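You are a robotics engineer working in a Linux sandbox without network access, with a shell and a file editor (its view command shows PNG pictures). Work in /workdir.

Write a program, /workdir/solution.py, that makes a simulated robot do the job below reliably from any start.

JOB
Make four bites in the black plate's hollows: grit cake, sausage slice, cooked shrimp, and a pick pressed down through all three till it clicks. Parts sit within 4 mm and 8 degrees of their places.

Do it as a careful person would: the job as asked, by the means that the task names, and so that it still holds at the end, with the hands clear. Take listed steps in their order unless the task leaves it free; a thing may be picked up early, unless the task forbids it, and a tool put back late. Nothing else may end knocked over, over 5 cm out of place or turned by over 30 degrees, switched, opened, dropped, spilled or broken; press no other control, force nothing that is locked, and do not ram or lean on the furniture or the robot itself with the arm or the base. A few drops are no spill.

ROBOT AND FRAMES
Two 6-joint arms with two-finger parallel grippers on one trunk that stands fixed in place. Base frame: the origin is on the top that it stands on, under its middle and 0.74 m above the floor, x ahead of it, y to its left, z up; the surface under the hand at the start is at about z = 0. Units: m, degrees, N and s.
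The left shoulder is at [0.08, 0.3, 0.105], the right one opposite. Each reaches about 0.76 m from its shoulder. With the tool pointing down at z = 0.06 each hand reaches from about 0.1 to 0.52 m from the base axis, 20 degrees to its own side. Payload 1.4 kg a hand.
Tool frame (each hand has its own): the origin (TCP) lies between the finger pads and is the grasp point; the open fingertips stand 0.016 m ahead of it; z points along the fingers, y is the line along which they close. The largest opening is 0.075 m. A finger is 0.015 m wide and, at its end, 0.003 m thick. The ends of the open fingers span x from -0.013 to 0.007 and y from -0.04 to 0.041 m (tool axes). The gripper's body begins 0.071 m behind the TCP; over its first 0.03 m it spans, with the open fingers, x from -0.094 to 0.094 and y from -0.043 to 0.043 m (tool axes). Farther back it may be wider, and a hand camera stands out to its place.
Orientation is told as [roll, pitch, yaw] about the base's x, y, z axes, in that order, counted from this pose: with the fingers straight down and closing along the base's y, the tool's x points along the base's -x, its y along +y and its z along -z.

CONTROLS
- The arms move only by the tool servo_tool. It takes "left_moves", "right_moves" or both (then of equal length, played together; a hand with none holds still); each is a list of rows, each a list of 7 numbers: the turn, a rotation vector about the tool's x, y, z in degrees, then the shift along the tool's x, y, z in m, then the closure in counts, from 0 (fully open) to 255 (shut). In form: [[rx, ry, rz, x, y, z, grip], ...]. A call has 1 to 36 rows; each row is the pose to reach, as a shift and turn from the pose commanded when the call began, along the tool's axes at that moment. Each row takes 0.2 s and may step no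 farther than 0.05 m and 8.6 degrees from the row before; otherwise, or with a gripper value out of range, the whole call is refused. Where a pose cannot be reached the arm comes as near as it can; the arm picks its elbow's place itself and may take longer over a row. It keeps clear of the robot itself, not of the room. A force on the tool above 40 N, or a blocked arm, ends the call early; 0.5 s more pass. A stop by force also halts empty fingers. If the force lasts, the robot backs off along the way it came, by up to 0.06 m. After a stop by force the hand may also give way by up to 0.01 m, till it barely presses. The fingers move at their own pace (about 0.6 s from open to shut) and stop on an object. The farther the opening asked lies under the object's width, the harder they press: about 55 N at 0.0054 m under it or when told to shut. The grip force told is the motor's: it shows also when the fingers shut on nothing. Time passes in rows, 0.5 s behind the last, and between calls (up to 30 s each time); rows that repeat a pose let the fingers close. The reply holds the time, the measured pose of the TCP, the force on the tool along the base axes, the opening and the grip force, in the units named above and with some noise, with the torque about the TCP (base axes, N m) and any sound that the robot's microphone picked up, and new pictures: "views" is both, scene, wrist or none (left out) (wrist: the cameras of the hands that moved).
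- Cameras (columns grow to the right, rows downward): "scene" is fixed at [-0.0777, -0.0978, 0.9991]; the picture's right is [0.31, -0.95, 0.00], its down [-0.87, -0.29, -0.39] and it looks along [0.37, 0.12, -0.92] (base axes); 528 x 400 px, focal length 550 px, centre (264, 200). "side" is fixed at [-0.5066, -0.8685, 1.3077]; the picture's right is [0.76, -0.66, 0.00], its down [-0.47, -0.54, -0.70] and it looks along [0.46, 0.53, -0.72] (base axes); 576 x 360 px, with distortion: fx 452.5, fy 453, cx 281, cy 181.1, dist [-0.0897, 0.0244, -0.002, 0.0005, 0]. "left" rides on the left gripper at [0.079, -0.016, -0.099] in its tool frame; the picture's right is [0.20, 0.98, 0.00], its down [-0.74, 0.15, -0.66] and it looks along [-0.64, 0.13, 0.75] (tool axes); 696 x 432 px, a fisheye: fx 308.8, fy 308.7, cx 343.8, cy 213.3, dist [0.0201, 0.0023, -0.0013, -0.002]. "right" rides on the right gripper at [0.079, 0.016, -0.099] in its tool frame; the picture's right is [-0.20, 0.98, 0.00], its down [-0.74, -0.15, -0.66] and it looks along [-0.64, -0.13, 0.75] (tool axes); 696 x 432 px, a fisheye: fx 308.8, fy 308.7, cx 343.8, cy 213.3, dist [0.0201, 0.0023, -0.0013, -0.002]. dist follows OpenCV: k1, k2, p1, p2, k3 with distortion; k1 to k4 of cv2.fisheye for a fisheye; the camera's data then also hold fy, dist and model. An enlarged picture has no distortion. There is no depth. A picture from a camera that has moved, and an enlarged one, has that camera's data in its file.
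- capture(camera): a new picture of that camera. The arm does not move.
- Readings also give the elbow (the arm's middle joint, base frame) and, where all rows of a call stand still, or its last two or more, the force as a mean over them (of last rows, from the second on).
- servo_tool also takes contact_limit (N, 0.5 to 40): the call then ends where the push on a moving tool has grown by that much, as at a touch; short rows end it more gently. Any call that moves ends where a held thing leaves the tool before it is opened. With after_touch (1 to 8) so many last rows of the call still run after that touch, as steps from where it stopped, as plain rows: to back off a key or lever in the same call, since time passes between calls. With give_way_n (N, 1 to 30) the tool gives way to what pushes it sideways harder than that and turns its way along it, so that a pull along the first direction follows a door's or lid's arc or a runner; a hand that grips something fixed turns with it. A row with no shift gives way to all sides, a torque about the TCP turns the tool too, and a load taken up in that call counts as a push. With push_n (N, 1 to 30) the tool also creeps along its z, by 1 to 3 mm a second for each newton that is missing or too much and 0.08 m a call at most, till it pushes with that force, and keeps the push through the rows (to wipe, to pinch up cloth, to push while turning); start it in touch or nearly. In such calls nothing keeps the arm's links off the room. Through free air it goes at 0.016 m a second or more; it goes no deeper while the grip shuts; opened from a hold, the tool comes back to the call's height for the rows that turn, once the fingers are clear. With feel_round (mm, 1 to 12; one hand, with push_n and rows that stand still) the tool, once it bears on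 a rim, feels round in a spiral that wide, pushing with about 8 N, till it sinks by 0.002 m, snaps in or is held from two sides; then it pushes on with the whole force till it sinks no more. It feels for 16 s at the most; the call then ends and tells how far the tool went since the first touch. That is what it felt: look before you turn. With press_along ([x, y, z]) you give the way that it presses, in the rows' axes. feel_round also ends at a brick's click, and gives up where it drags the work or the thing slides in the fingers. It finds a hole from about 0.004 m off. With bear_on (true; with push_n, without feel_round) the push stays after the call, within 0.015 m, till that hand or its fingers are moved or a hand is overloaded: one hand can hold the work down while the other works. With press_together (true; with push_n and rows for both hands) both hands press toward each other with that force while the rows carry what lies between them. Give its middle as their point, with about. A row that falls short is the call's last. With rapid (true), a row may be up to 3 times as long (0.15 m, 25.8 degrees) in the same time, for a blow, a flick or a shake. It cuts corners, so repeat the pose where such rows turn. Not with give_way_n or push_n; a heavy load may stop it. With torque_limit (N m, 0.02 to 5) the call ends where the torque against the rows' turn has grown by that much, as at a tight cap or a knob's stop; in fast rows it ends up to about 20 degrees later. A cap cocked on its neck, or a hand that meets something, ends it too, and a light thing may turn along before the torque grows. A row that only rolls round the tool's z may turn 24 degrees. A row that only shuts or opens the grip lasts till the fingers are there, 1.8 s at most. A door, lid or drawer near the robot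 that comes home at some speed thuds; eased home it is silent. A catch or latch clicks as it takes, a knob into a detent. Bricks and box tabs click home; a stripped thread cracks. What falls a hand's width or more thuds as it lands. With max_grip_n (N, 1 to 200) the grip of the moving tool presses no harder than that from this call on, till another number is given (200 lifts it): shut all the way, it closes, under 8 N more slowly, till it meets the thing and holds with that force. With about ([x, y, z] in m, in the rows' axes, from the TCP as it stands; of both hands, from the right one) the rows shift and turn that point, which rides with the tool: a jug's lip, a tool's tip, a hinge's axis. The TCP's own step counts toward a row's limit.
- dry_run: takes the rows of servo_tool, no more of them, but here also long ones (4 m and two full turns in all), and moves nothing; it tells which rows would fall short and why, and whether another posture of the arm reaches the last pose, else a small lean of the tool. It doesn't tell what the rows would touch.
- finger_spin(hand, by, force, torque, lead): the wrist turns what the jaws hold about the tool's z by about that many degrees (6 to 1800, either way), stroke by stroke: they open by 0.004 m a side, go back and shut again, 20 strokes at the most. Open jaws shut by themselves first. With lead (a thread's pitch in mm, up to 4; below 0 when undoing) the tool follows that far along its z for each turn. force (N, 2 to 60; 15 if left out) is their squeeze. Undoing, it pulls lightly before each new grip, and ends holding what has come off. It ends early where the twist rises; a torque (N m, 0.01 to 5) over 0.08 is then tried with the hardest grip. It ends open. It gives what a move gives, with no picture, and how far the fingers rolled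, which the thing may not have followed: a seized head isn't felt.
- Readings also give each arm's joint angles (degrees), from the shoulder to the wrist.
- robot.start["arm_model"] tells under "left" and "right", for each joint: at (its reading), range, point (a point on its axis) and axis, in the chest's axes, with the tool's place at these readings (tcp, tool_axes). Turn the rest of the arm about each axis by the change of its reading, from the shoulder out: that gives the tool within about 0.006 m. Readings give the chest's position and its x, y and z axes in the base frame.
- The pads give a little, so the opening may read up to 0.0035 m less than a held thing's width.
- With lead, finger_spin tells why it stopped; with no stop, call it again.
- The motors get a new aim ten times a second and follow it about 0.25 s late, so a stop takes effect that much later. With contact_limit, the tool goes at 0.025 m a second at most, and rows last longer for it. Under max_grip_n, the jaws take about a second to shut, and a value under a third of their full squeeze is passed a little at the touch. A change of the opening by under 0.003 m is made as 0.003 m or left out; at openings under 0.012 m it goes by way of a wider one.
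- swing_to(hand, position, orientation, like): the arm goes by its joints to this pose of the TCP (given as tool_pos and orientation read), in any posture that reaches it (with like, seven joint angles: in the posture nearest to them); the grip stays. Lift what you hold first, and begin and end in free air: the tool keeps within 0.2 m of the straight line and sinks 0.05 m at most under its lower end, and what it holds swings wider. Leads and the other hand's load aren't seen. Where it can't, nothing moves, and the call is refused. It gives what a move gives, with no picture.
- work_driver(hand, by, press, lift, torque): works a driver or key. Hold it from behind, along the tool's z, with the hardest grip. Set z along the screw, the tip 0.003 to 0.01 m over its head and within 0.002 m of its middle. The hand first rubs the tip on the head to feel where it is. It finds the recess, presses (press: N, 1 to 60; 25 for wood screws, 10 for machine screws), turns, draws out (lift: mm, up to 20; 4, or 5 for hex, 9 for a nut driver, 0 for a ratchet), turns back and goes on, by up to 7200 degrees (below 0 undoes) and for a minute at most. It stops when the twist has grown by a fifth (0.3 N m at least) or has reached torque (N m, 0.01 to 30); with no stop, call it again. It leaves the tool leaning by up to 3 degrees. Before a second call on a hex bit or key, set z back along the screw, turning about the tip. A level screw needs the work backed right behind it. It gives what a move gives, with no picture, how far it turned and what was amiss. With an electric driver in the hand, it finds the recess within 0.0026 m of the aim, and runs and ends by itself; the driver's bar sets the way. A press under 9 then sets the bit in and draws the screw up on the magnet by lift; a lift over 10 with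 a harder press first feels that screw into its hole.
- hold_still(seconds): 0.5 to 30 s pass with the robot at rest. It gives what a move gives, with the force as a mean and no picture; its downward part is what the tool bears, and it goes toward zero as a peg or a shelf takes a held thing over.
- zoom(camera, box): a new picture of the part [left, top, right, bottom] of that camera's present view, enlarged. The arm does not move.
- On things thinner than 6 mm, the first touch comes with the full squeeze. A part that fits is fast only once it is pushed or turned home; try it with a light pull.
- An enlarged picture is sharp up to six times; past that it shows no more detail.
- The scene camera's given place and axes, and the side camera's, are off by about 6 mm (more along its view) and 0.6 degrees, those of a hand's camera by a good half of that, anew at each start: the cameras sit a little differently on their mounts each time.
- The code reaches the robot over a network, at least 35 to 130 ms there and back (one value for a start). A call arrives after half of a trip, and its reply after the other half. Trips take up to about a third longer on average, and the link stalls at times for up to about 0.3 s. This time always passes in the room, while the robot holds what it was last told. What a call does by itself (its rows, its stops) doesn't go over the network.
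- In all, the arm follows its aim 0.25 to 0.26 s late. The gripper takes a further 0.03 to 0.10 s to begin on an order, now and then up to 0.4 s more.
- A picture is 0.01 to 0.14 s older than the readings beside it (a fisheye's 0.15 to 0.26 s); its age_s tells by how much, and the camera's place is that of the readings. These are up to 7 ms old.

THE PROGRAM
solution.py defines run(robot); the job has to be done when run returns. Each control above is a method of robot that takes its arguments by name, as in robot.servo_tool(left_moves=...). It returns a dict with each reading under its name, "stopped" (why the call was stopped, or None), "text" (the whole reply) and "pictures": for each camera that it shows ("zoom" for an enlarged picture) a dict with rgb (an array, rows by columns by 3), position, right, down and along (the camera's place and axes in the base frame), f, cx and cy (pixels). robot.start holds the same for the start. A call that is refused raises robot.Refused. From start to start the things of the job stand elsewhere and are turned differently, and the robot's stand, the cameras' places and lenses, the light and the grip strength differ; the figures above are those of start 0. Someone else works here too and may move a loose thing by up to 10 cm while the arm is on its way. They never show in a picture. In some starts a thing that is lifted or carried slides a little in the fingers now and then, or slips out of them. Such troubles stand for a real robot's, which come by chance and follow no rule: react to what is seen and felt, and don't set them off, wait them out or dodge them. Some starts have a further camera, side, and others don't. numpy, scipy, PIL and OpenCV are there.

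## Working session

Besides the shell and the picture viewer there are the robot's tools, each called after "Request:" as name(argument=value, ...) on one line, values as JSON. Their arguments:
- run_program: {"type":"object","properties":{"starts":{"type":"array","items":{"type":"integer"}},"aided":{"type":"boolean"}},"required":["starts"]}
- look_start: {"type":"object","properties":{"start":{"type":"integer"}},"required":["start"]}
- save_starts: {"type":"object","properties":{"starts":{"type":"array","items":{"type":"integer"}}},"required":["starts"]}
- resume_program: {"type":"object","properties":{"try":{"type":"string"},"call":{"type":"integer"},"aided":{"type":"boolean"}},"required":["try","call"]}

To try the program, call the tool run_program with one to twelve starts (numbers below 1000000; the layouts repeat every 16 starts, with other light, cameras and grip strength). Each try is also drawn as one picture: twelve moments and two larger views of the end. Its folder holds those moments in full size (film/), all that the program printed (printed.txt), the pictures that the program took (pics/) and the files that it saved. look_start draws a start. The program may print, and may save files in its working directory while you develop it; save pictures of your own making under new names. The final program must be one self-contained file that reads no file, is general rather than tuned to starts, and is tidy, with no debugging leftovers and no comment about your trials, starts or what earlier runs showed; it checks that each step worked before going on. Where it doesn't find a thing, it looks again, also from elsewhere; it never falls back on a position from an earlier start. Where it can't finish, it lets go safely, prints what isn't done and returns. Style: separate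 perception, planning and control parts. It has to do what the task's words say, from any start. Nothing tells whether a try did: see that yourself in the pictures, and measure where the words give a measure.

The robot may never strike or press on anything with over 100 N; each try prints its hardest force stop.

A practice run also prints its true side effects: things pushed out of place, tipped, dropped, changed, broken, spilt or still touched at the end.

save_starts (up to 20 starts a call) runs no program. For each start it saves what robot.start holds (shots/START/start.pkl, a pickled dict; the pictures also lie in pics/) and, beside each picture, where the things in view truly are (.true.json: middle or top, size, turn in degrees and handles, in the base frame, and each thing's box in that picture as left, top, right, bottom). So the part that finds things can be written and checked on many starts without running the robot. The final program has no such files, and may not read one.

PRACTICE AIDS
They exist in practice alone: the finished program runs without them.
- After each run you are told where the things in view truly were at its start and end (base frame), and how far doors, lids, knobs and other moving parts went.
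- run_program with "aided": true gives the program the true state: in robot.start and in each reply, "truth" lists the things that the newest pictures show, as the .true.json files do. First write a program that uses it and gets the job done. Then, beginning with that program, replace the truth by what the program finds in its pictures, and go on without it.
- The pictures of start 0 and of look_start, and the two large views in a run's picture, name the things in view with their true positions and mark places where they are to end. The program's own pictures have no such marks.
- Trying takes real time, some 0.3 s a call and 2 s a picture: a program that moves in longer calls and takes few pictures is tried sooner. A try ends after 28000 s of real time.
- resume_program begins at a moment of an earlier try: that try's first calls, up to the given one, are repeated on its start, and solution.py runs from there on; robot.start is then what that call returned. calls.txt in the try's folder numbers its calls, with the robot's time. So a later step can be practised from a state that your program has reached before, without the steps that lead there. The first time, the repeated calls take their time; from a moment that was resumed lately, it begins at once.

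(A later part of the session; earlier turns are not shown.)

View /workdir/tmp/a.png

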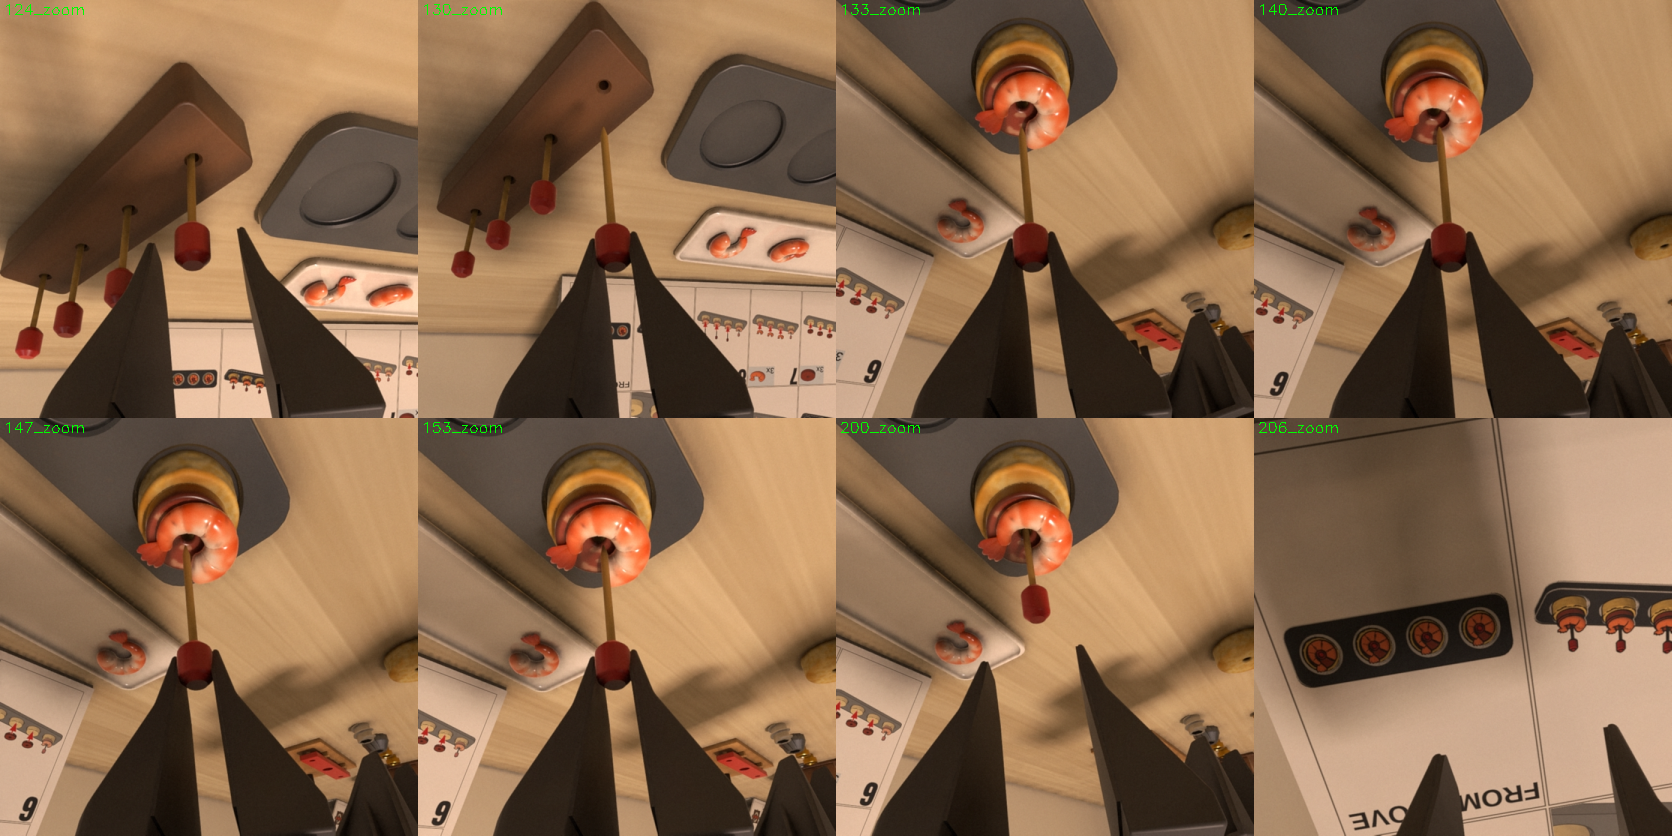

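```bash
cd /workdir && ls . dev tmp runs && cat dev/exp_head.py dev/kin.py dev/exp2.py dev/exp3.py
```

```text
.:
dev
pics
runs
shots
solution.py
start0
tmp

dev:
exp2.py
exp3.py
exp_head.py
kin.py
u.py

runs:
002_start1
003_start4
004_start0
005_start0
006_start0
007_start0
008_start0

tmp:
a.png
fit1.pkl
fit1.py
fit2.py
grid.py
m0.png
m1.png
m2.png
m3.png
mont.py
t.py
import numpy as np, cv2, pickle, time, os
from scipy.spatial.transform import Rotation as Rot
R0=np.diag([-1.,1,-1])
def rpy2R(o): return Rot.from_euler('xyz',o,degrees=True).as_matrix()@R0
def R2rpy(R): return Rot.from_matrix(R@R0.T).as_euler('xyz',degrees=True)
LOG=[]
class Arm:
    def __init__(s,robot,h):
        s.robot=robot;s.h=h;s.r=robot.start
        s.p=np.array(s.r[h+'_tool_pos']);s.R=rpy2R(s.r[h+'_orientation']);s.g=0
    def note(s,r,tag):
        if s.h+'_tool_pos' in r: s.r=r
        LOG.append(dict(tag=tag,h=s.h,p=s.p.copy(),R=s.R.copy(),g=s.g,r={k:v for k,v in r.items()}))
        if s.h+'_tool_pos' in r:
            h=s.h
            e=(np.array(r[h+'_tool_pos'])-s.p)*1000
            er=Rot.from_matrix(rpy2R(r[h+'_orientation'])@s.R.T).as_rotvec(degrees=True)
            print(tag,'t',r['clock'],'cmd',s.p.round(4),'err',e.round(1),er.round(1),'F',r[h+'_ft_force'],'op',r[h+'_opening'],r[h+'_grasp_force'],'q',r[h+'_joint angles'],r['stopped'])
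        return r
    def swing(s,p,o):
        r=s.robot.swing_to(hand=s.h,position=list(map(float,p)),orientation=list(map(float,o)))
        s.p=np.array(p,float);s.R=rpy2R(o)
        return s.note(r,'swing')
    def rows(s,poses,g=None,tag='rows',**k):
        if g is not None: s.g=g
        rows=[[*Rot.from_matrix(s.R.T@R).as_rotvec(degrees=True),*(s.R.T@(p-s.p)),s.g] for p,R in poses]
        r=s.robot.servo_tool(**{s.h+'_moves':[[float(x) for x in w] for w in rows]},**k)
        s.p,s.R=np.array(poses[-1][0],float),poses[-1][1]
        return s.note(r,tag)
    def line(s,p,R,step=0.03,hold=1,n=1):
        p=np.array(p,float)
        rv=Rot.from_matrix(s.R.T@R).as_rotvec()
        n=max(n,int(np.ceil(max(np.linalg.norm(p-s.p)/step,np.degrees(np.linalg.norm(rv))/8))))
        return [(s.p+(p-s.p)*t,s.R@Rot.from_rotvec(rv*t).as_matrix()) for t in np.arange(1,n+1)/n]+[(p,R)]*hold
    def go(s,p,o=None,g=None,step=0.03,hold=1,tag='go',**k):
        R=s.R if o is None else rpy2R(o)
        return s.rows(s.line(p,R,step,hold),g,tag,**k)
    def cap(s,c=None,tag='cap'):
        return s.note(s.robot.capture(camera=c or s.h),tag)
    def zoom(s,c,box,tag='zoom'):
        return s.note(s.robot.zoom(camera=c,box=[float(b) for b in box]),tag)
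def save(): pickle.dump(LOG,open('log.pkl','wb'))
def project(pic,P):
    P=np.atleast_2d(P)-pic['position'];x=P@pic['right'];y=P@pic['down'];z=P@pic['along']
    if pic.get('model')=='fisheye':
        r=np.hypot(x,y);t=np.arctan2(r,z);k=pic['dist'];td=t*(1+k[0]*t**2+k[1]*t**4+k[2]*t**6+k[3]*t**8)
        a,b=x*td/r,y*td/r
    else: a,b=x/z,y/z
    return np.c_[pic['f']*a+pic['cx'],pic.get('fy',pic['f'])*b+pic['cy']]
UP = np.array([0.0, 0.0, 1.0])
MOVING_JOINTS = [0, 1, 3, 4, 5, 6]


def turn(vector):
    return cv2.Rodrigues(np.asarray(vector, float))[0]


def turn_vector(matrix):
    return Rot.from_matrix(matrix).as_rotvec()


def wrap(angle):
    return (angle + np.pi) % (2 * np.pi) - np.pi


class Kinematics:
    def __init__(self, model, chest):
        self.q0 = np.radians(model["at"])[MOVING_JOINTS]
        self.low, self.high = np.radians(model["range"])[MOVING_JOINTS].T
        self.points = np.array(model["point"])[MOVING_JOINTS] + chest
        self.axes = np.array(model["axis"])[MOVING_JOINTS]
        self.axes /= np.linalg.norm(self.axes, axis=1)[:, None]
        self.p0 = np.array(model["tcp"]) + chest
        self.r0 = Rot.from_matrix(np.array(model["tool_axes"]).T).as_matrix()
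        self.base = self.points[0] * [1, 1, 0]
        wrist = self.points[5] + self.axes[5] * ((self.points[4] - self.points[5]) @ self.axes[5])
        self.hand = self.r0.T @ (self.p0 - wrist)
        self.links = np.linalg.norm(np.diff([*self.points[1:4], wrist], axis=0), axis=1)
        self.shoulder = np.array([np.linalg.norm((self.points[1] - self.base)[:2]), self.points[1, 2]])
        self.angles0 = self.plain_angles(self.p0, self.r0)
        self.signs = np.sign(wrap(self.plain_angles(*self.forward(self.q0 + 0.01)) - self.angles0))

    def chain(self, q):
        r, t = np.eye(3), np.zeros(3)
        points, axes = [], []
        for point, axis, angle in zip(self.points, self.axes, q - self.q0):
            points.append(r @ point + t)
            axes.append(r @ axis)
            step = turn(axis * angle)
            t = t + r @ (point - step @ point)
            r = r @ step
        return r @ self.p0 + t, r @ self.r0, np.array(points), np.array(axes)

    def forward(self, q):
        return self.chain(q)[:2]

    def jacobian(self, q):
        p, _, points, axes = self.chain(q)
        return np.vstack([np.cross(axes, p - points).T, axes.T])

    def plain_angles(self, p, r):
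        z = r[:, 2]
        wrist = p - r @ self.hand - self.base
        azimuth = np.arctan2(wrist[1], wrist[0])
        out = np.array([np.cos(azimuth), np.sin(azimuth), 0.0])
        across = np.array([-out[1], out[0], 0.0])
        pitch = np.arctan2(z @ out, z[2]) % (2 * np.pi)
        upper, fore, last = self.links
        reach = np.array([wrist @ out, wrist[2]]) - last * np.array([np.sin(pitch), np.cos(pitch)]) - self.shoulder
        cosine = (reach @ reach - upper ** 2 - fore ** 2) / (2 * upper * fore)
        if abs(cosine) >= 1:
            return None
        elbow = np.arccos(cosine)
        shoulder = np.arctan2(*reach) - np.arctan2(fore * np.sin(elbow), upper + fore * cosine)
        normal = np.cos(pitch) * out - np.sin(pitch) * UP
        return np.array([azimuth, shoulder, elbow, pitch - shoulder - elbow, np.arcsin(z @ across),
                         np.arctan2(normal @ r[:, 1], normal @ r[:, 0])])

    def inverse(self, p, r):
        angles = self.plain_angles(p, r)
        if angles is None:
            return None
        return wrap(self.q0 + self.signs * (angles - self.angles0))
np.set_printoptions(suppress=True,linewidth=200)
class JArm(Arm):
    def __init__(s,robot,h):
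        super().__init__(robot,h);s.K=Kinematics(robot.start['arm_model'][h],np.array([0,0,0.105]));s.verbose=False
    def note(s,r,tag):
        if s.h+'_tool_pos' in r: s.r=r
        LOG.append(dict(tag=tag,h=s.h,p=s.p.copy(),R=s.R.copy(),g=s.g,r=r))
        x=[x for x in r['text'].split('\n') if not x.startswith(('left_','right_','chest','clock','taken')) and 'joints allow' not in x and 'times;' not in x]
        if x or r['stopped']: print('  !!',tag,x,r['stopped'])
        return r
    def pose(s): return np.array(s.r[s.h+'_tool_pos']),rpy2R(s.r[s.h+'_orientation'])
    def q(s): return s.K.inverse(*s.pose())
    def qc(s): return s.K.inverse(s.p,s.R)
    def jrows(s,qs,**k): return s.rows([s.K.forward(q) for q in qs],**k)
DQ={'left':np.radians([1.2,-0.39,0.54,-2.8,0.32,-0.83]),'right':np.radians([-0.3,0.42,1.07,-0.51,-0.45,0.7])}
BAND=np.radians([0.32,0.55,0.45,0.65,0.48,0.42]);SAG=np.radians([0,-0.12,-0.05,0.05,0,0])
def grip_R(yaw,lean): return rpy2R([0,-lean,yaw])
class CArm(JArm):
    def __init__(s,robot,h):
        super().__init__(robot,h);s.dq=DQ[h]
        s.swing(s.p+[0,0,0.005],R2rpy(s.R))
    def true(s): return s.K.forward(s.q()+s.dq)
    def Q(s,p,R):
        q=s.K.inverse(np.array(p,float),R)-s.dq
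        assert (q>s.K.low+0.025).all() and (q<s.K.high-0.025).all(),np.degrees(q)
        return q
    def path(s,qs,hold=1,**k):
        prev=s.q();out=[];d=np.clip((s.qc()-prev-SAG)/BAND,-1,1)
        for q in qs:
            dq=q-prev;mv=abs(dq)>np.radians(0.05);d=np.where(mv,np.sign(dq),d*0.7);out.append(q+SAG+d*BAND);prev=np.where(mv,q,prev)
        return s.jrows(out+[out[-1]]*hold,**k)
    def jgo(s,p,R,**k):
        a=s.q();b=s.Q(p,R);n=int(max(np.degrees(abs(b-a)).max()/4.5,np.linalg.norm(s.true()[0]-p)/0.025))+1
        return s.path([a+(b-a)*t for t in np.arange(1,n+1)/n],**k)
    def lin(s,p,R,step=0.008,**k):
        a=s.true()[0];p=np.array(p,float);n=int(np.linalg.norm(p-a)/step)+1
        return s.path([s.Q(a+(p-a)*t,R) for t in np.arange(1,n+1)/n],**k)
    def settle(s,p,R):
        for i in range(3):
            if np.linalg.norm(s.true()[0]-p)<0.001:break
            s.path([s.Q(p,R)])
    def grip(s,w,n=3,**k):
        r=s.rows([(s.p,s.R)]*n,g=int(np.clip((0.0749-w)/0.0002955,0,255)) if w>0 else 255,**k)
        print('  grip',w,r[s.h+'_opening'],r[s.h+'_grasp_force'],r['clock']);return r
    def thing(s,name,near,tag=''):
        r=s.cap(tag=tag);T=[t for t in r['truth'] if name in t['name']]
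        t=min(T,key=lambda t:np.linalg.norm(np.array(t['centre'])-near))
        print('  ',tag,name,t['centre'],t['yaw'],t['tilt'],t['foot_top_z'],'tcp',s.true()[0].round(4),'F',s.r[s.h+'_ft_force'],s.r[s.h+'_opening'],s.r[s.h+'_grasp_force']);return t
def move(A,name,src,yaw0,dst,yaw1,tcp_h,half,open_w,force,lean=0):
    R=grip_R(yaw0,lean);src=np.array(src);dst=np.array(dst)
    g=src+[0,0,tcp_h]
    A.jgo(np.r_[g[:2],0.10],R,g=int((0.0749-open_w)/0.0002955));A.lin(g+[0,0,0.035],R,0.02);A.settle(g+[0,0,0.035],R);A.thing(name,src,'look')
    A.lin(g,R);A.settle(g,R);A.thing(name,src,'down')
    A.grip(0,n=8,max_grip_n=force);A.thing(name,src,'shut')
    A.lin(np.r_[g[:2],0.09],R,0.012);t=A.thing(name,A.true()[0],'lifted')
    R=grip_R(yaw1,lean);g=dst+[0,0,tcp_h]
    A.jgo(np.r_[g[:2],0.10],R);t=A.thing(name,A.true()[0],'over')
    for hv in(0.025,0.008,0.005):
        p=A.true()[0]+dst+[0,0,half+hv]-t['centre'];A.lin(p,R);A.settle(p,R);t=A.thing(name,A.true()[0],'hover')
    A.zoom(A.h,[200,20,500,320])
    p=A.true()[0]+dst+[0,0,half-0.001]-t['centre'];A.lin(p,R,0.003);A.thing(name,p,'set')
    A.grip(open_w,n=4);A.thing(name,p,'open')
    A.lin(np.r_[p[:2],0.09],R,0.012);return A.thing(name,p,'after')
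```

```bash
cd /workdir && cat dev/u.py tmp/fit1.py tmp/fit2.py tmp/grid.py; tail -n 90 solution.py
```

```text
import sys; sys.path.insert(0,'/workdir/dev')
from exp_head import *
import json
def load(f):
    p=json.load(open(f[:-4]+'.json'));p={k:(np.array(v) if isinstance(v,list) else v) for k,v in p.items()}
    p['rgb']=cv2.imread(f)[...,::-1].copy();return p
def rect(pic,c,yaw,w,h,z,res):
    u,v=np.meshgrid(np.arange(-w/2,w/2,res),np.arange(h/2,-h/2,-res))
    a=np.radians(yaw);P=np.stack([c[0]+u*np.cos(a)-v*np.sin(a),c[1]+u*np.sin(a)+v*np.cos(a),z+0*u],-1)
    uv=project(pic,P.reshape(-1,3)).reshape(*u.shape,2).astype('f4')-0.5
    return cv2.remap(pic['rgb'],uv[...,0],uv[...,1],cv2.INTER_CUBIC)
def wr(f,im): cv2.imwrite(f,np.ascontiguousarray(im[...,::-1]) if im.ndim==3 else im)
J=[0,1,3,4,5,6]
class Kin:
    def __init__(s,start,h):
        m=start['arm_model'][h];s.q0=np.radians(m['at'])[J];s.pt=np.array(m['point'])[J]+[0,0,0.105];s.ax=np.array(m['axis'])[J];s.ax/=np.linalg.norm(s.ax,axis=1)[:,None]
        s.p0=np.array(m['tcp'])+[0,0,0.105];s.R0=Rot.from_matrix(np.array(m['tool_axes']).T).as_matrix()
    def fk(s,q):
        R=np.eye(3);t=np.zeros(3);Jm=np.zeros((6,6));A=[];P=[]
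        for i in range(6):
            A.append(R@s.ax[i]);P.append(R@s.pt[i]+t)
            Ri=Rot.from_rotvec(s.ax[i]*(q[i]-s.q0[i])).as_matrix()
            t=t+R@(s.pt[i]-Ri@s.pt[i]);R=R@Ri
        p=R@s.p0+t;A=np.array(A)
        return p,R@s.R0,np.vstack([np.cross(A,p-np.array(P)).T,A.T])
    def ik(s,p,R,q):
        q=q.copy()
        for _ in range(20):
            a,b,Jm=s.fk(q);e=np.r_[p-a,Rot.from_matrix(R@b.T).as_rotvec()]
            q+=np.linalg.solve(Jm,e)
            if abs(e).max()<1e-6:break
        return q
import sys; sys.path.insert(0,'/workdir/dev')
from u import *
from scipy.optimize import least_squares
L=pickle.load(open('runs/004_start0/log.pkl','rb'))
obs=[(l['h'],l['r']) for l in L if l['tag']=='go' and l['r'].get('pictures')]
def outline(a=0.162,b=0.046,r=0.02,step=0.004):
    P=[];N=[]
    for sx,sy,a0 in((1,1,0),(-1,1,90),(-1,-1,180),(1,-1,270)):
        for t in np.radians(a0+np.linspace(0,90,9)):
            n=np.array([np.cos(t),np.sin(t)]);P.append([sx*(a-r),sy*(b-r)]+r*n);N.append(n)
    for s in(1,-1):
        for x in np.arange(-a+r+step,a-r,step):P.append([x,s*b]);N.append([0,s])
        for y in np.arange(-b+r+step,b-r,step):P.append([s*a,y]);N.append([s,0])
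    return np.array(P),np.array(N,float)
a=np.radians(-92);Rz=np.array([[np.cos(a),-np.sin(a)],[np.sin(a),np.cos(a)]]);C=np.array([0.274,0.011])
P2,N2=outline();P2=P2@Rz.T+C;N2=N2@Rz.T
t=np.linspace(0,2*np.pi,48,endpoint=False);cn=np.c_[np.cos(t),np.sin(t)]
HP=np.vstack([C+Rz@[x,0]+0.0295*cn for x in(-.117,-.039,.039,.117)]);HN=np.vstack([cn]*4)
def moved(pic,x):
    q=dict(pic);R=Rot.from_rotvec(x[:3]).as_matrix()
    for k in('right','down','along'):q[k]=R@pic[k]
    q['position']=pic['position']+x[3:6];return q
def search(img,uv,n,Ln,sg):
    ts=np.arange(-Ln-4,Ln+4.1,0.5)
    m=(uv[:,None]+ts[None,:,None]*n[:,None]-OFF).astype('f4')
    pr=cv2.remap(img,m[...,0],m[...,1],cv2.INTER_LINEAR,borderValue=np.nan)
    from scipy.ndimage import gaussian_filter1d as g
    d=g(pr,sg*2,axis=1,order=1)*2;d[:,:8]=0;d[:,-8:]=0;d=np.nan_to_num(d)
    i=d.argmax(1).clip(1,len(ts)-2);k=np.arange(len(i));y0,y1,y2=d[k,i-1],d[k,i],d[k,i+1]
    return ts[i]+0.25*(y0-y2)/np.minimum(y0-2*y1+y2,-1e-9),y1
OFF=0.5
out=[];vis=[]
for h,r in obs:
    pic=r['pictures'][h];im=pic['rgb'].astype('f4')
    lum=im.mean(2);ch=cv2.GaussianBlur(np.log((im[...,0]+8)/(im[...,2]+8)),(0,0),1)
    bad=np.zeros(lum.shape,bool);bad[345:]=1
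    yy,xx=np.mgrid[:432,:696];bad|=np.hypot(xx-344,yy-213)>335
    fm=np.zeros(lum.shape,np.uint8)
    for poly in([[262,150],[278,150],[258,360],[130,360],[135,290]],[[420,180],[440,180],[550,350],[400,360]]):
        poly=np.array(poly)
        if h=='right':poly[:,0]=690-poly[:,0]
        cv2.fillPoly(fm,[poly],1)
    bad|=fm>0
    if r[h+'_opening']<0.07: continue
    ch[bad]=np.nan;lum[bad]=np.nan
    x=np.zeros(6)
    for it,Ln in enumerate([40,30,20,12,8,5,4,3,2,2]):
        q=moved(pic,x)
        far=((P2-q['position'][:2])*N2).sum(1)>0
        P=np.c_[P2,np.where(far,0.012,0.0)];N=np.c_[N2,0*N2[:,0]]
        sets=[(P,N,ch if it<6 else lum)]
        if it>=7: sets=[(P[far],N[far],lum),(np.c_[HP,0*HP[:,0]+0.012],np.c_[HN,0*HP[:,0]],lum)]
        A=[]
        for P,N,img in sets:
            uv=project(q,P);T=project(q,P+1e-4*np.cross([0,0,1],N))-uv;n=np.c_[T[:,1],-T[:,0]];n/=np.linalg.norm(n,axis=1)[:,None]
            n*=np.sign(((project(q,P+1e-4*N)-uv)*n).sum(1))[:,None]
            d,s=search(img,uv,n,Ln,1.5 if it<6 else 0.8);ok=s>(0.03 if img is ch else 2.5)
            A.append((P[ok],(uv+d[:,None]*n)[ok],n[ok]))
        P,U,n=[np.vstack(z) for z in zip(*A)]
        f=lambda x:np.r_[((project(moved(pic,x),P)-U)*n).sum(1)/max(Ln/8,.3),x[:3]/0.06,x[3:]/0.012]
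        s=least_squares(f,x,loss='cauchy',x_scale=[1,1,1,.1,.1,.1]);x=s.x
    q=moved(pic,x);Rt=rpy2R(r[h+'_orientation']);tcp=np.array(r[h+'_tool_pos'])
    dt=q['position']+Rot.from_rotvec(x[:3]).apply(tcp-pic['position'])-tcp
    print(h,len(P),'med %.2f'%np.median(abs(s.fun[:-6])*.3),'rot',np.degrees(x[:3]).round(1),'tool-rot',np.degrees(Rt.T@x[:3]).round(1),'cam',(x[3:]*1e3).round(1),'tcp',(dt*1e3).round(1),np.round(r[h+'_joint angles']))
    out.append((h,r,x,len(P)))
    v=pic['rgb'].copy()
    for p in project(q,np.vstack([np.c_[P2,0*P2[:,0]+.012],np.c_[HP,0*HP[:,0]+.012]])):
        if abs(p).max()<2000:cv2.circle(v,(int(p[0]),int(p[1])),1,(0,255,0),-1)
    vis.append(v[:300])
pickle.dump(out,open('tmp/fit1.pkl','wb'))
wr('tmp/a.png',np.vstack([np.hstack(vis[i:i+2]) for i in(0,2,16,18)]))
import sys; sys.path.insert(0,'/workdir/dev')
from u import *
from scipy.optimize import least_squares
np.set_printoptions(suppress=True,linewidth=200)
O=pickle.load(open('tmp/fit1.pkl','rb'));st=pickle.load(open('shots/0/start.pkl','rb'))
LG=pickle.load(open('runs/004_start0/log.pkl','rb'))
for h in('left','right'):
    K=Kin(st,h);D=[]
    for hh,r,x,n in O:
        if hh!=h or n<160:continue
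        q=np.radians(r[h+'_joint angles'])[J];p,R,_=K.fk(q);tp=np.array(r[h+'_tool_pos']);tR=rpy2R(r[h+'_orientation'])
        pic=r['pictures'][h];Rc=np.c_[pic['right'],pic['down'],pic['along']]
        print('fk-err',((p-tp)*1e3).round(1),Rot.from_matrix(R@tR.T).as_rotvec(degrees=True).round(2),'cam in tool',(tR.T@(pic['position']-tp)*1e3).round(1))
        D.append((q,tp,tR,pic['position'],Rc,x))
    def f(z):
        res=[]
        for q,tp,tR,pc,Rc,x in D:
            p0,R0_,_=K.fk(q);p1,R1,_=K.fk(q+z[:6]);dR=R1@R0_.T
            c=p1+dR@(pc-p0+tR@z[6:9]);rv=Rot.from_matrix(dR).as_rotvec()+tR@z[9:12]
            c=c+np.r_[z[12:14],0]+np.cross([0,0,z[14]],c-[.274,.011,0]);rv=rv+[0,0,z[14]]
            # compare at a point on the plate
            la=Rc[:,2]*0.15
            res.append(np.r_[(c-pc-x[3:]+np.cross(rv-x[:3],la))/0.0005,(rv-x[:3])/np.radians(0.25)])
        return np.r_[np.ravel(res),z[:6]/np.radians(2),z[6:9]/0.003,z[9:12]/np.radians(.3),z[12:14]/0.0005,z[14]/np.radians(.3)]
    s=least_squares(f,np.zeros(15),x_scale=0.01);z=s.x
    print(h,'dq',np.degrees(z[:6]).round(2),'mount',(z[6:9]*1e3).round(1),np.degrees(z[9:12]).round(2),(z[12:14]*1e3).round(1),np.degrees(z[14]).round(2))
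    print((s.fun[:6*len(D)].reshape(-1,6)*[.5,.5,.5,.25,.25,.25]).round(2))
    q=D[0][0];print('tcp shift',((K.fk(q+z[:6])[0]-K.fk(q)[0])*1e3).round(1))
import sys,cv2,numpy as np
out=sys.argv[1]; n=int(sys.argv[2]); sc=float(sys.argv[3]); fs=sys.argv[4:]
ims=[cv2.imread(f) for f in fs]
ims=[cv2.resize(i,None,fx=sc,fy=sc,interpolation=cv2.INTER_AREA if sc<1 else cv2.INTER_CUBIC) for i in ims]
H=max(i.shape[0] for i in ims);W=max(i.shape[1] for i in ims)
rows=(len(ims)+n-1)//n
G=np.zeros((rows*H,n*W,3),np.uint8)
for k,(i,f) in enumerate(zip(ims,fs)):
    cv2.putText(i,f.split('/')[-1][:-4],(3,14),0,0.5,(0,255,0),1)
    G[k//n*H:k//n*H+i.shape[0],k%n*W:k%n*W+i.shape[1]]=i
cv2.imwrite(out,G)
np.set_printoptions(suppress=True,linewidth=200)
class JArm(Arm):
    def __init__(s,robot,h):
        super().__init__(robot,h);s.K=Kinematics(robot.start['arm_model'][h],np.array([0,0,0.105]));s.verbose=False
    def note(s,r,tag):
        if s.h+'_tool_pos' in r: s.r=r
        LOG.append(dict(tag=tag,h=s.h,p=s.p.copy(),R=s.R.copy(),g=s.g,r=r))
        x=[x for x in r['text'].split('\n') if not x.startswith(('left_','right_','chest','clock','taken')) and 'joints allow' not in x and 'times;' not in x]
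        if x or r['stopped']: print('  !!',tag,x,r['stopped'])
        return r
    def pose(s): return np.array(s.r[s.h+'_tool_pos']),rpy2R(s.r[s.h+'_orientation'])
    def q(s): return s.K.inverse(*s.pose())
    def qc(s): return s.K.inverse(s.p,s.R)
    def jrows(s,qs,**k): return s.rows([s.K.forward(q) for q in qs],**k)
DQ={'left':np.radians([1.2,-0.39,0.54,-2.8,0.32,-0.83]),'right':np.radians([-0.3,0.42,1.07,-0.51,-0.45,0.7])}
BAND=np.radians([0.32,0.55,0.45,0.65,0.48,0.42]);SAG=np.radians([0,-0.12,-0.05,0.05,0,0])
def grip_R(yaw,lean): return rpy2R([0,-lean,yaw])
class CArm(JArm):
    def __init__(s,robot,h):
        super().__init__(robot,h);s.dq=DQ[h]
        s.swing(s.p+[0,0,0.005],R2rpy(s.R))
    def true(s): return s.K.forward(s.q()+s.dq)
    def Q(s,p,R):
        q=s.K.inverse(np.array(p,float),R)-s.dq
        assert (q>s.K.low+0.025).all() and (q<s.K.high-0.025).all(),np.degrees(q)
        return q
    def path(s,qs,hold=1,**k):
        prev=s.q();out=[];d=np.clip((s.qc()-prev-SAG)/BAND,-1,1)
        for q in qs:
            dq=q-prev;mv=abs(dq)>np.radians(0.05);d=np.where(mv,np.sign(dq),d*0.7);out.append(q+SAG+d*BAND);prev=np.where(mv,q,prev)
        return s.jrows(out+[out[-1]]*hold,**k)
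    def jgo(s,p,R,**k):
        a=s.q();b=s.Q(p,R);n=int(max(np.degrees(abs(b-a)).max()/4.5,np.linalg.norm(s.true()[0]-p)/0.025))+1
        return s.path([a+(b-a)*t for t in np.arange(1,n+1)/n],**k)
    def lin(s,p,R,step=0.008,**k):
        a=s.true()[0];p=np.array(p,float);n=int(np.linalg.norm(p-a)/step)+1
        return s.path([s.Q(a+(p-a)*t,R) for t in np.arange(1,n+1)/n],**k)
    def settle(s,p,R):
        for i in range(3):
            if np.linalg.norm(s.true()[0]-p)<0.001:break
            s.path([s.Q(p,R)])
    def grip(s,w,n=3,**k):
        r=s.rows([(s.p,s.R)]*n,g=int(np.clip((0.0749-w)/0.0002955,0,255)) if w>0 else 255,**k)
        print('  grip',w,r[s.h+'_opening'],r[s.h+'_grasp_force'],r['clock']);return r
    def thing(s,name,near,tag=''):
        r=s.cap(tag=tag);T=[t for t in r['truth'] if name in t['name']]
        t=min(T,key=lambda t:np.linalg.norm(np.array(t['centre'])-near))
        print('  ',tag,name,t['centre'],t['yaw'],t['tilt'],t['foot_top_z'],'tcp',s.true()[0].round(4),'F',s.r[s.h+'_ft_force'],s.r[s.h+'_opening'],s.r[s.h+'_grasp_force']);return t
def move(A,name,src,yaw0,dst,yaw1,tcp_h,half,open_w,force,lean=0):
    R=grip_R(yaw0,lean);src=np.array(src);dst=np.array(dst)
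    g=src+[0,0,tcp_h]
    A.jgo(np.r_[g[:2],0.10],R,g=int((0.0749-open_w)/0.0002955));A.lin(g+[0,0,0.035],R,0.02);A.settle(g+[0,0,0.035],R);A.thing(name,src,'look')
    A.lin(g,R);A.settle(g,R);A.thing(name,src,'down')
    A.grip(0,n=8,max_grip_n=force);A.thing(name,src,'shut')
    A.lin(np.r_[g[:2],0.09],R,0.012);t=A.thing(name,A.true()[0],'lifted')
    R=grip_R(yaw1,lean);g=dst+[0,0,tcp_h]
    A.jgo(np.r_[g[:2],0.10],R);t=A.thing(name,A.true()[0],'over')
    for hv in(0.025,0.008,0.005):
        p=A.true()[0]+dst+[0,0,half+hv]-t['centre'];A.lin(p,R);A.settle(p,R);t=A.thing(name,A.true()[0],'hover')
    A.zoom(A.h,[200,20,500,320])
    p=A.true()[0]+dst+[0,0,half-0.001]-t['centre'];A.lin(p,R,0.003);A.thing(name,p,'set')
    A.grip(open_w,n=4);A.thing(name,p,'open')
    A.lin(np.r_[p[:2],0.09],R,0.012);return A.thing(name,p,'after')
def run(robot):
  try:
    print(robot.start.keys())
    if 'arm_model' not in robot.start: robot.start['arm_model']=pickle.load(open('/workdir/shots/0/start.pkl','rb'))['arm_model']
    A=CArm(robot,'right');A.g=140
    H=np.array([0.2797,0.128,0])
    R=grip_R(25,20);src=np.array([0.245,-0.213,0.079])
    A.lin(src,R);A.settle(src,R);A.thing('pick',src,'down');A.zoom('right',[200,20,500,320])
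    A.grip(0,n=7,max_grip_n=30);A.thing('pick',src,'shut')
    A.lin(src+[0,0,0.06],R,0.008);A.thing('pick',src+[0,0,0.03],'lifted');A.zoom('right',[200,20,500,320])
    R=grip_R(62,20)
    A.jgo(H+[0,0,0.138],R);t=A.thing('pick',H+[0,0,.1],'over');A.zoom('right',[200,20,500,320])
    for hv in(0.058,0.045,0.040):
        p=A.true()[0]+H+[0,0,0.039+hv]-t['centre'];A.lin(p,R);A.settle(p,R);t=A.thing('pick',A.true()[0],'hover');A.zoom('right',[200,20,500,320])
    p=A.true()[0]+H+[0,0,0.039+hv]-t['centre']
    for k in range(1,20):
        r=A.path([A.Q(p-[0,0,0.003*k],R)],hold=2);print(k,r['right_mean force'] if 'right_mean force' in r else '');t=A.thing('pick',H+[0,0,.05],'in')
        if 'click' in r['text'] or r['right_ft_force'][2]>22:print(r['text']);break
    A.grip(0.035,n=3);A.thing('pick',H+[0,0,.05],'open')
    A.lin(H+[0,0,0.135],R);A.thing('pick',H+[0,0,.05],'after');A.zoom('right',[200,20,500,320])
    print([t for t in A.cap('scene')['truth'] if abs(t['centre'][1]-.128)<.02])
    A.jgo([0.3,-0.12,0.14],grip_R(30,30))
    pic=A.cap()['pictures']['right']
    A.jgo([0.44,-0.13,0.11],grip_R(10,55))
    pic=A.cap()['pictures']['right']
    u=project(pic,[0.52,-0.135,0.075])[0];A.zoom('right',[u[0]-90,max(u[1]-90,0),u[0]+90,max(u[1]-90,0)+180])
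  finally: save()
```

View /workdir/start0/pics/000_scene.png

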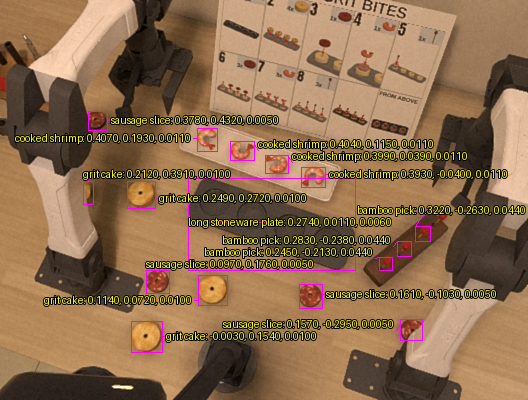

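```bash
cd /workdir && ls runs/008_start0 && cat runs/008_start0/printed.txt | cut -c1-220 && sed -n 98,160p runs/008_start0/calls.txt | cut -c1-140
```

```text
calls.txt
film
film.png
log.pkl
pics
printed.txt
solution.py
dict_keys(['stopped', 'text', 'clock', 'left_tool_pos', 'left_orientation', 'left_ft_force', 'left_mean force', 'left_wrist_torque', 'left_opening', 'left_grasp_force', 'left_joint angles', 'left_elbow', 'right_tool_pos'
   down pick [0.245, -0.213, 0.044] -123.0 3 [0.005, 0.083] tcp [ 0.245  -0.2126  0.0793] F [0.7, 1.4, 3.2] 0.0333 0.0
  grip 0 0.0125 27.5 108.4
   shut pick [0.244, -0.212, 0.044] -122.0 1 [0.005, 0.083] tcp [ 0.2447 -0.2119  0.0787] F [-0.1, 0.2, 1.7] 0.0125 27.5
   lifted pick [0.242, -0.215, 0.103] -122.0 1 [0.064, 0.142] tcp [ 0.2444 -0.214   0.1382] F [-2.5, 0.6, -2.2] 0.0125 27.8
   over pick [0.278, 0.122, 0.104] -85.0 1 [0.065, 0.143] tcp [0.278  0.1273 0.1404] F [-3.6, -9.8, -5.1] 0.0125 27.7
   hover pick [0.277, 0.128, 0.093] -84.0 2 [0.054, 0.133] tcp [0.2795 0.1319 0.1302] F [-5.3, -9.6, -5.1] 0.0125 27.3
   hover pick [0.281, 0.126, 0.085] -85.0 2 [0.045, 0.124] tcp [0.2808 0.1315 0.122 ] F [1.8, 2.1, 0.8] 0.0125 28.2
   hover pick [0.28, 0.13, 0.079] -85.0 1 [0.04, 0.119] tcp [0.2808 0.1344 0.1163] F [0.8, 1.1, 0.8] 0.0125 27.4
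1 [3.2, 6.63, 2.84]
   in pick [0.279, 0.128, 0.076] -85.0 2 [0.037, 0.115] tcp [0.281  0.1322 0.1134] F [2.4, 5.3, 2.5] 0.0125 27.4
2 [5.38, 10.81, 3.96]
   in pick [0.279, 0.127, 0.07] -84.0 2 [0.03, 0.109] tcp [0.2802 0.1318 0.1071] F [4.2, 9.1, 2.7] 0.0125 27.8
3 [4.39, 8.97, 3.11]
   in pick [0.278, 0.128, 0.067] -85.0 2 [0.028, 0.106] tcp [0.2792 0.1321 0.1045] F [3.5, 7.8, 2.4] 0.0125 27.8
4 [3.75, 7.92, 3.18]
   in pick [0.279, 0.128, 0.066] -84.0 2 [0.027, 0.105] tcp [0.2809 0.1314 0.1031] F [2.5, 7.2, 2.6] 0.0125 27.9
5 [3.06, 6.07, 2.77]
   in pick [0.279, 0.128, 0.064] -84.0 2 [0.025, 0.104] tcp [0.2788 0.133  0.1017] F [2.2, 5.2, 1.7] 0.0125 27.3
6 [2.79, 6.07, 2.14]
   in pick [0.279, 0.128, 0.061] -84.0 2 [0.021, 0.1] tcp [0.2811 0.1316 0.0982] F [2.8, 5.9, 1.4] 0.0125 27.4
7 [3.16, 6.51, 2.41]
   in pick [0.279, 0.128, 0.058] -84.0 2 [0.019, 0.097] tcp [0.2788 0.1332 0.0953] F [2.5, 5.9, 1.2] 0.0125 27.6
8 [2.3, 6.34, 1.98]
   in pick [0.28, 0.128, 0.054] -84.0 2 [0.014, 0.093] tcp [0.2814 0.1317 0.0907] F [2.9, 5.7, 1.6] 0.0125 28.0
9 [2.24, 3.76, 0.96]
   in pick [0.28, 0.129, 0.051] -83.0 1 [0.012, 0.091] tcp [0.2786 0.1334 0.0889] F [3.6, 3.9, 2.2] 0.0125 27.4
10 [4.0, 9.44, 4.4]
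   in pick [0.28, 0.129, 0.051] -83.0 1 [0.012, 0.09] tcp [0.2809 0.1324 0.0885] F [2.1, 6.2, 3.2] 0.0125 27.1
11 [1.56, 1.82, 2.43]
   in pick [0.28, 0.129, 0.051] -83.0 0 [0.012, 0.09] tcp [0.2786 0.1329 0.0883] F [1.1, -0.2, 1.9] 0.0125 27.3
12 [-0.47, 1.03, 5.03]
   in pick [0.28, 0.129, 0.051] -82.0 1 [0.012, 0.09] tcp [0.2812 0.133  0.0875] F [-2.4, -2.9, 1.7] 0.0125 27.5
13 [2.19, 4.5, 6.66]
   in pick [0.28, 0.13, 0.051] -81.0 2 [0.012, 0.09] tcp [0.2799 0.135  0.0874] F [0.7, 3.6, 5.9] 0.0125 27.4
14 [0.43, 1.93, 6.1]
   in pick [0.281, 0.132, 0.05] -77.0 6 [0.011, 0.09] tcp [0.2837 0.1378 0.0862] F [0.1, 0.7, 5.3] 0.0125 27.0
15 [2.27, 3.84, 7.85]
   in pick [0.282, 0.132, 0.05] -76.0 7 [0.01, 0.09] tcp [0.2822 0.1395 0.086 ] F [1.9, 3.5, 6.5] 0.0125 26.6
16 [1.6, 4.91, 8.16]
   in pick [0.282, 0.133, 0.05] -74.0 9 [0.009, 0.09] tcp [0.2848 0.1399 0.0845] F [0.2, 2.8, 6.4] 0.0125 26.5
17 [0.83, 1.47, 6.94]
   in pick [0.283, 0.134, 0.049] -74.0 11 [0.009, 0.089] tcp [0.2837 0.1422 0.0841] F [2.5, 3.0, 7.9] 0.0125 26.5
18 [3.37, 7.4, 9.55]
   in pick [0.283, 0.134, 0.049] -73.0 13 [0.009, 0.089] tcp [0.2864 0.1423 0.0837] F [2.8, 5.8, 9.5] 0.0125 26.6
19 [1.97, 3.39, 10.19]
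   in pick [0.283, 0.135, 0.049] -72.0 15 [0.009, 0.089] tcp [0.2853 0.1451 0.0829] F [1.7, 3.9, 9.5] 0.0125 26.8
  grip 0.035 0.0356 0.0 153.8
   open pick [0.283, 0.135, 0.049] -73.0 14 [0.009, 0.089] tcp [0.2814 0.1382 0.0649] F [-0.7, -1.7, 1.1] 0.0356 0.0
   after pick [0.283, 0.135, 0.049] -73.0 14 [0.009, 0.089] tcp [0.2792 0.1268 0.1354] F [-3.4, -7.3, -2.7] 0.0356 0.1
[{'name': 'sausage slice', 'centre': [0.281, 0.131, 0.032], 'size': [0.042, 0.04, 0.01], 'yaw': -88.0, 'tilt': 0, 'foot_top_z': [0.027, 0.037]}, {'name': 'cooked shrimp', 'centre': [0.28, 0.132, 0.044], 'size': [0.043, 0
98 99.8 s servo_tool
99 100.7 s servo_tool
100 101.7 s servo_tool
101 102.7 s servo_tool
102 103.5 s swing_to
103 105.4 s servo_tool
104 105.5 s capture
105 105.6 s zoom
106 108.4 s servo_tool
107 108.5 s capture
108 110.8 s servo_tool
109 110.9 s capture
110 111.0 s zoom
111 115.4 s servo_tool
112 115.5 s capture
113 115.5 s zoom
114 116.7 s servo_tool
115 117.7 s servo_tool
116 118.7 s servo_tool
117 119.6 s servo_tool
118 119.7 s capture
119 119.8 s zoom
120 121.0 s servo_tool
121 122.0 s servo_tool
122 123.1 s servo_tool
123 124.0 s servo_tool
124 124.1 s capture
125 124.2 s zoom
126 125.2 s servo_tool
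127 126.2 s servo_tool
128 127.1 s servo_tool
129 128.1 s servo_tool
130 128.2 s capture
131 128.3 s zoom
132 129.4 s servo_tool
133 129.5 s capture
134 130.7 s servo_tool
135 130.8 s capture
136 132.0 s servo_tool
137 132.0 s capture
138 133.2 s servo_tool
139 133.3 s capture
140 134.5 s servo_tool
141 134.6 s capture
142 135.7 s servo_tool
143 135.8 s capture
144 137.0 s servo_tool
145 137.1 s capture
146 138.2 s servo_tool
147 138.3 s capture
148 139.5 s servo_tool
149 139.6 s capture
150 140.8 s servo_tool
151 140.8 s capture
152 142.0 s servo_tool
153 142.1 s capture
154 143.3 s servo_tool
155 143.4 s capture
156 144.6 s servo_tool
157 144.6 s capture
158 145.8 s servo_tool
159 145.9 s capture
160 147.1 s servo_tool
```

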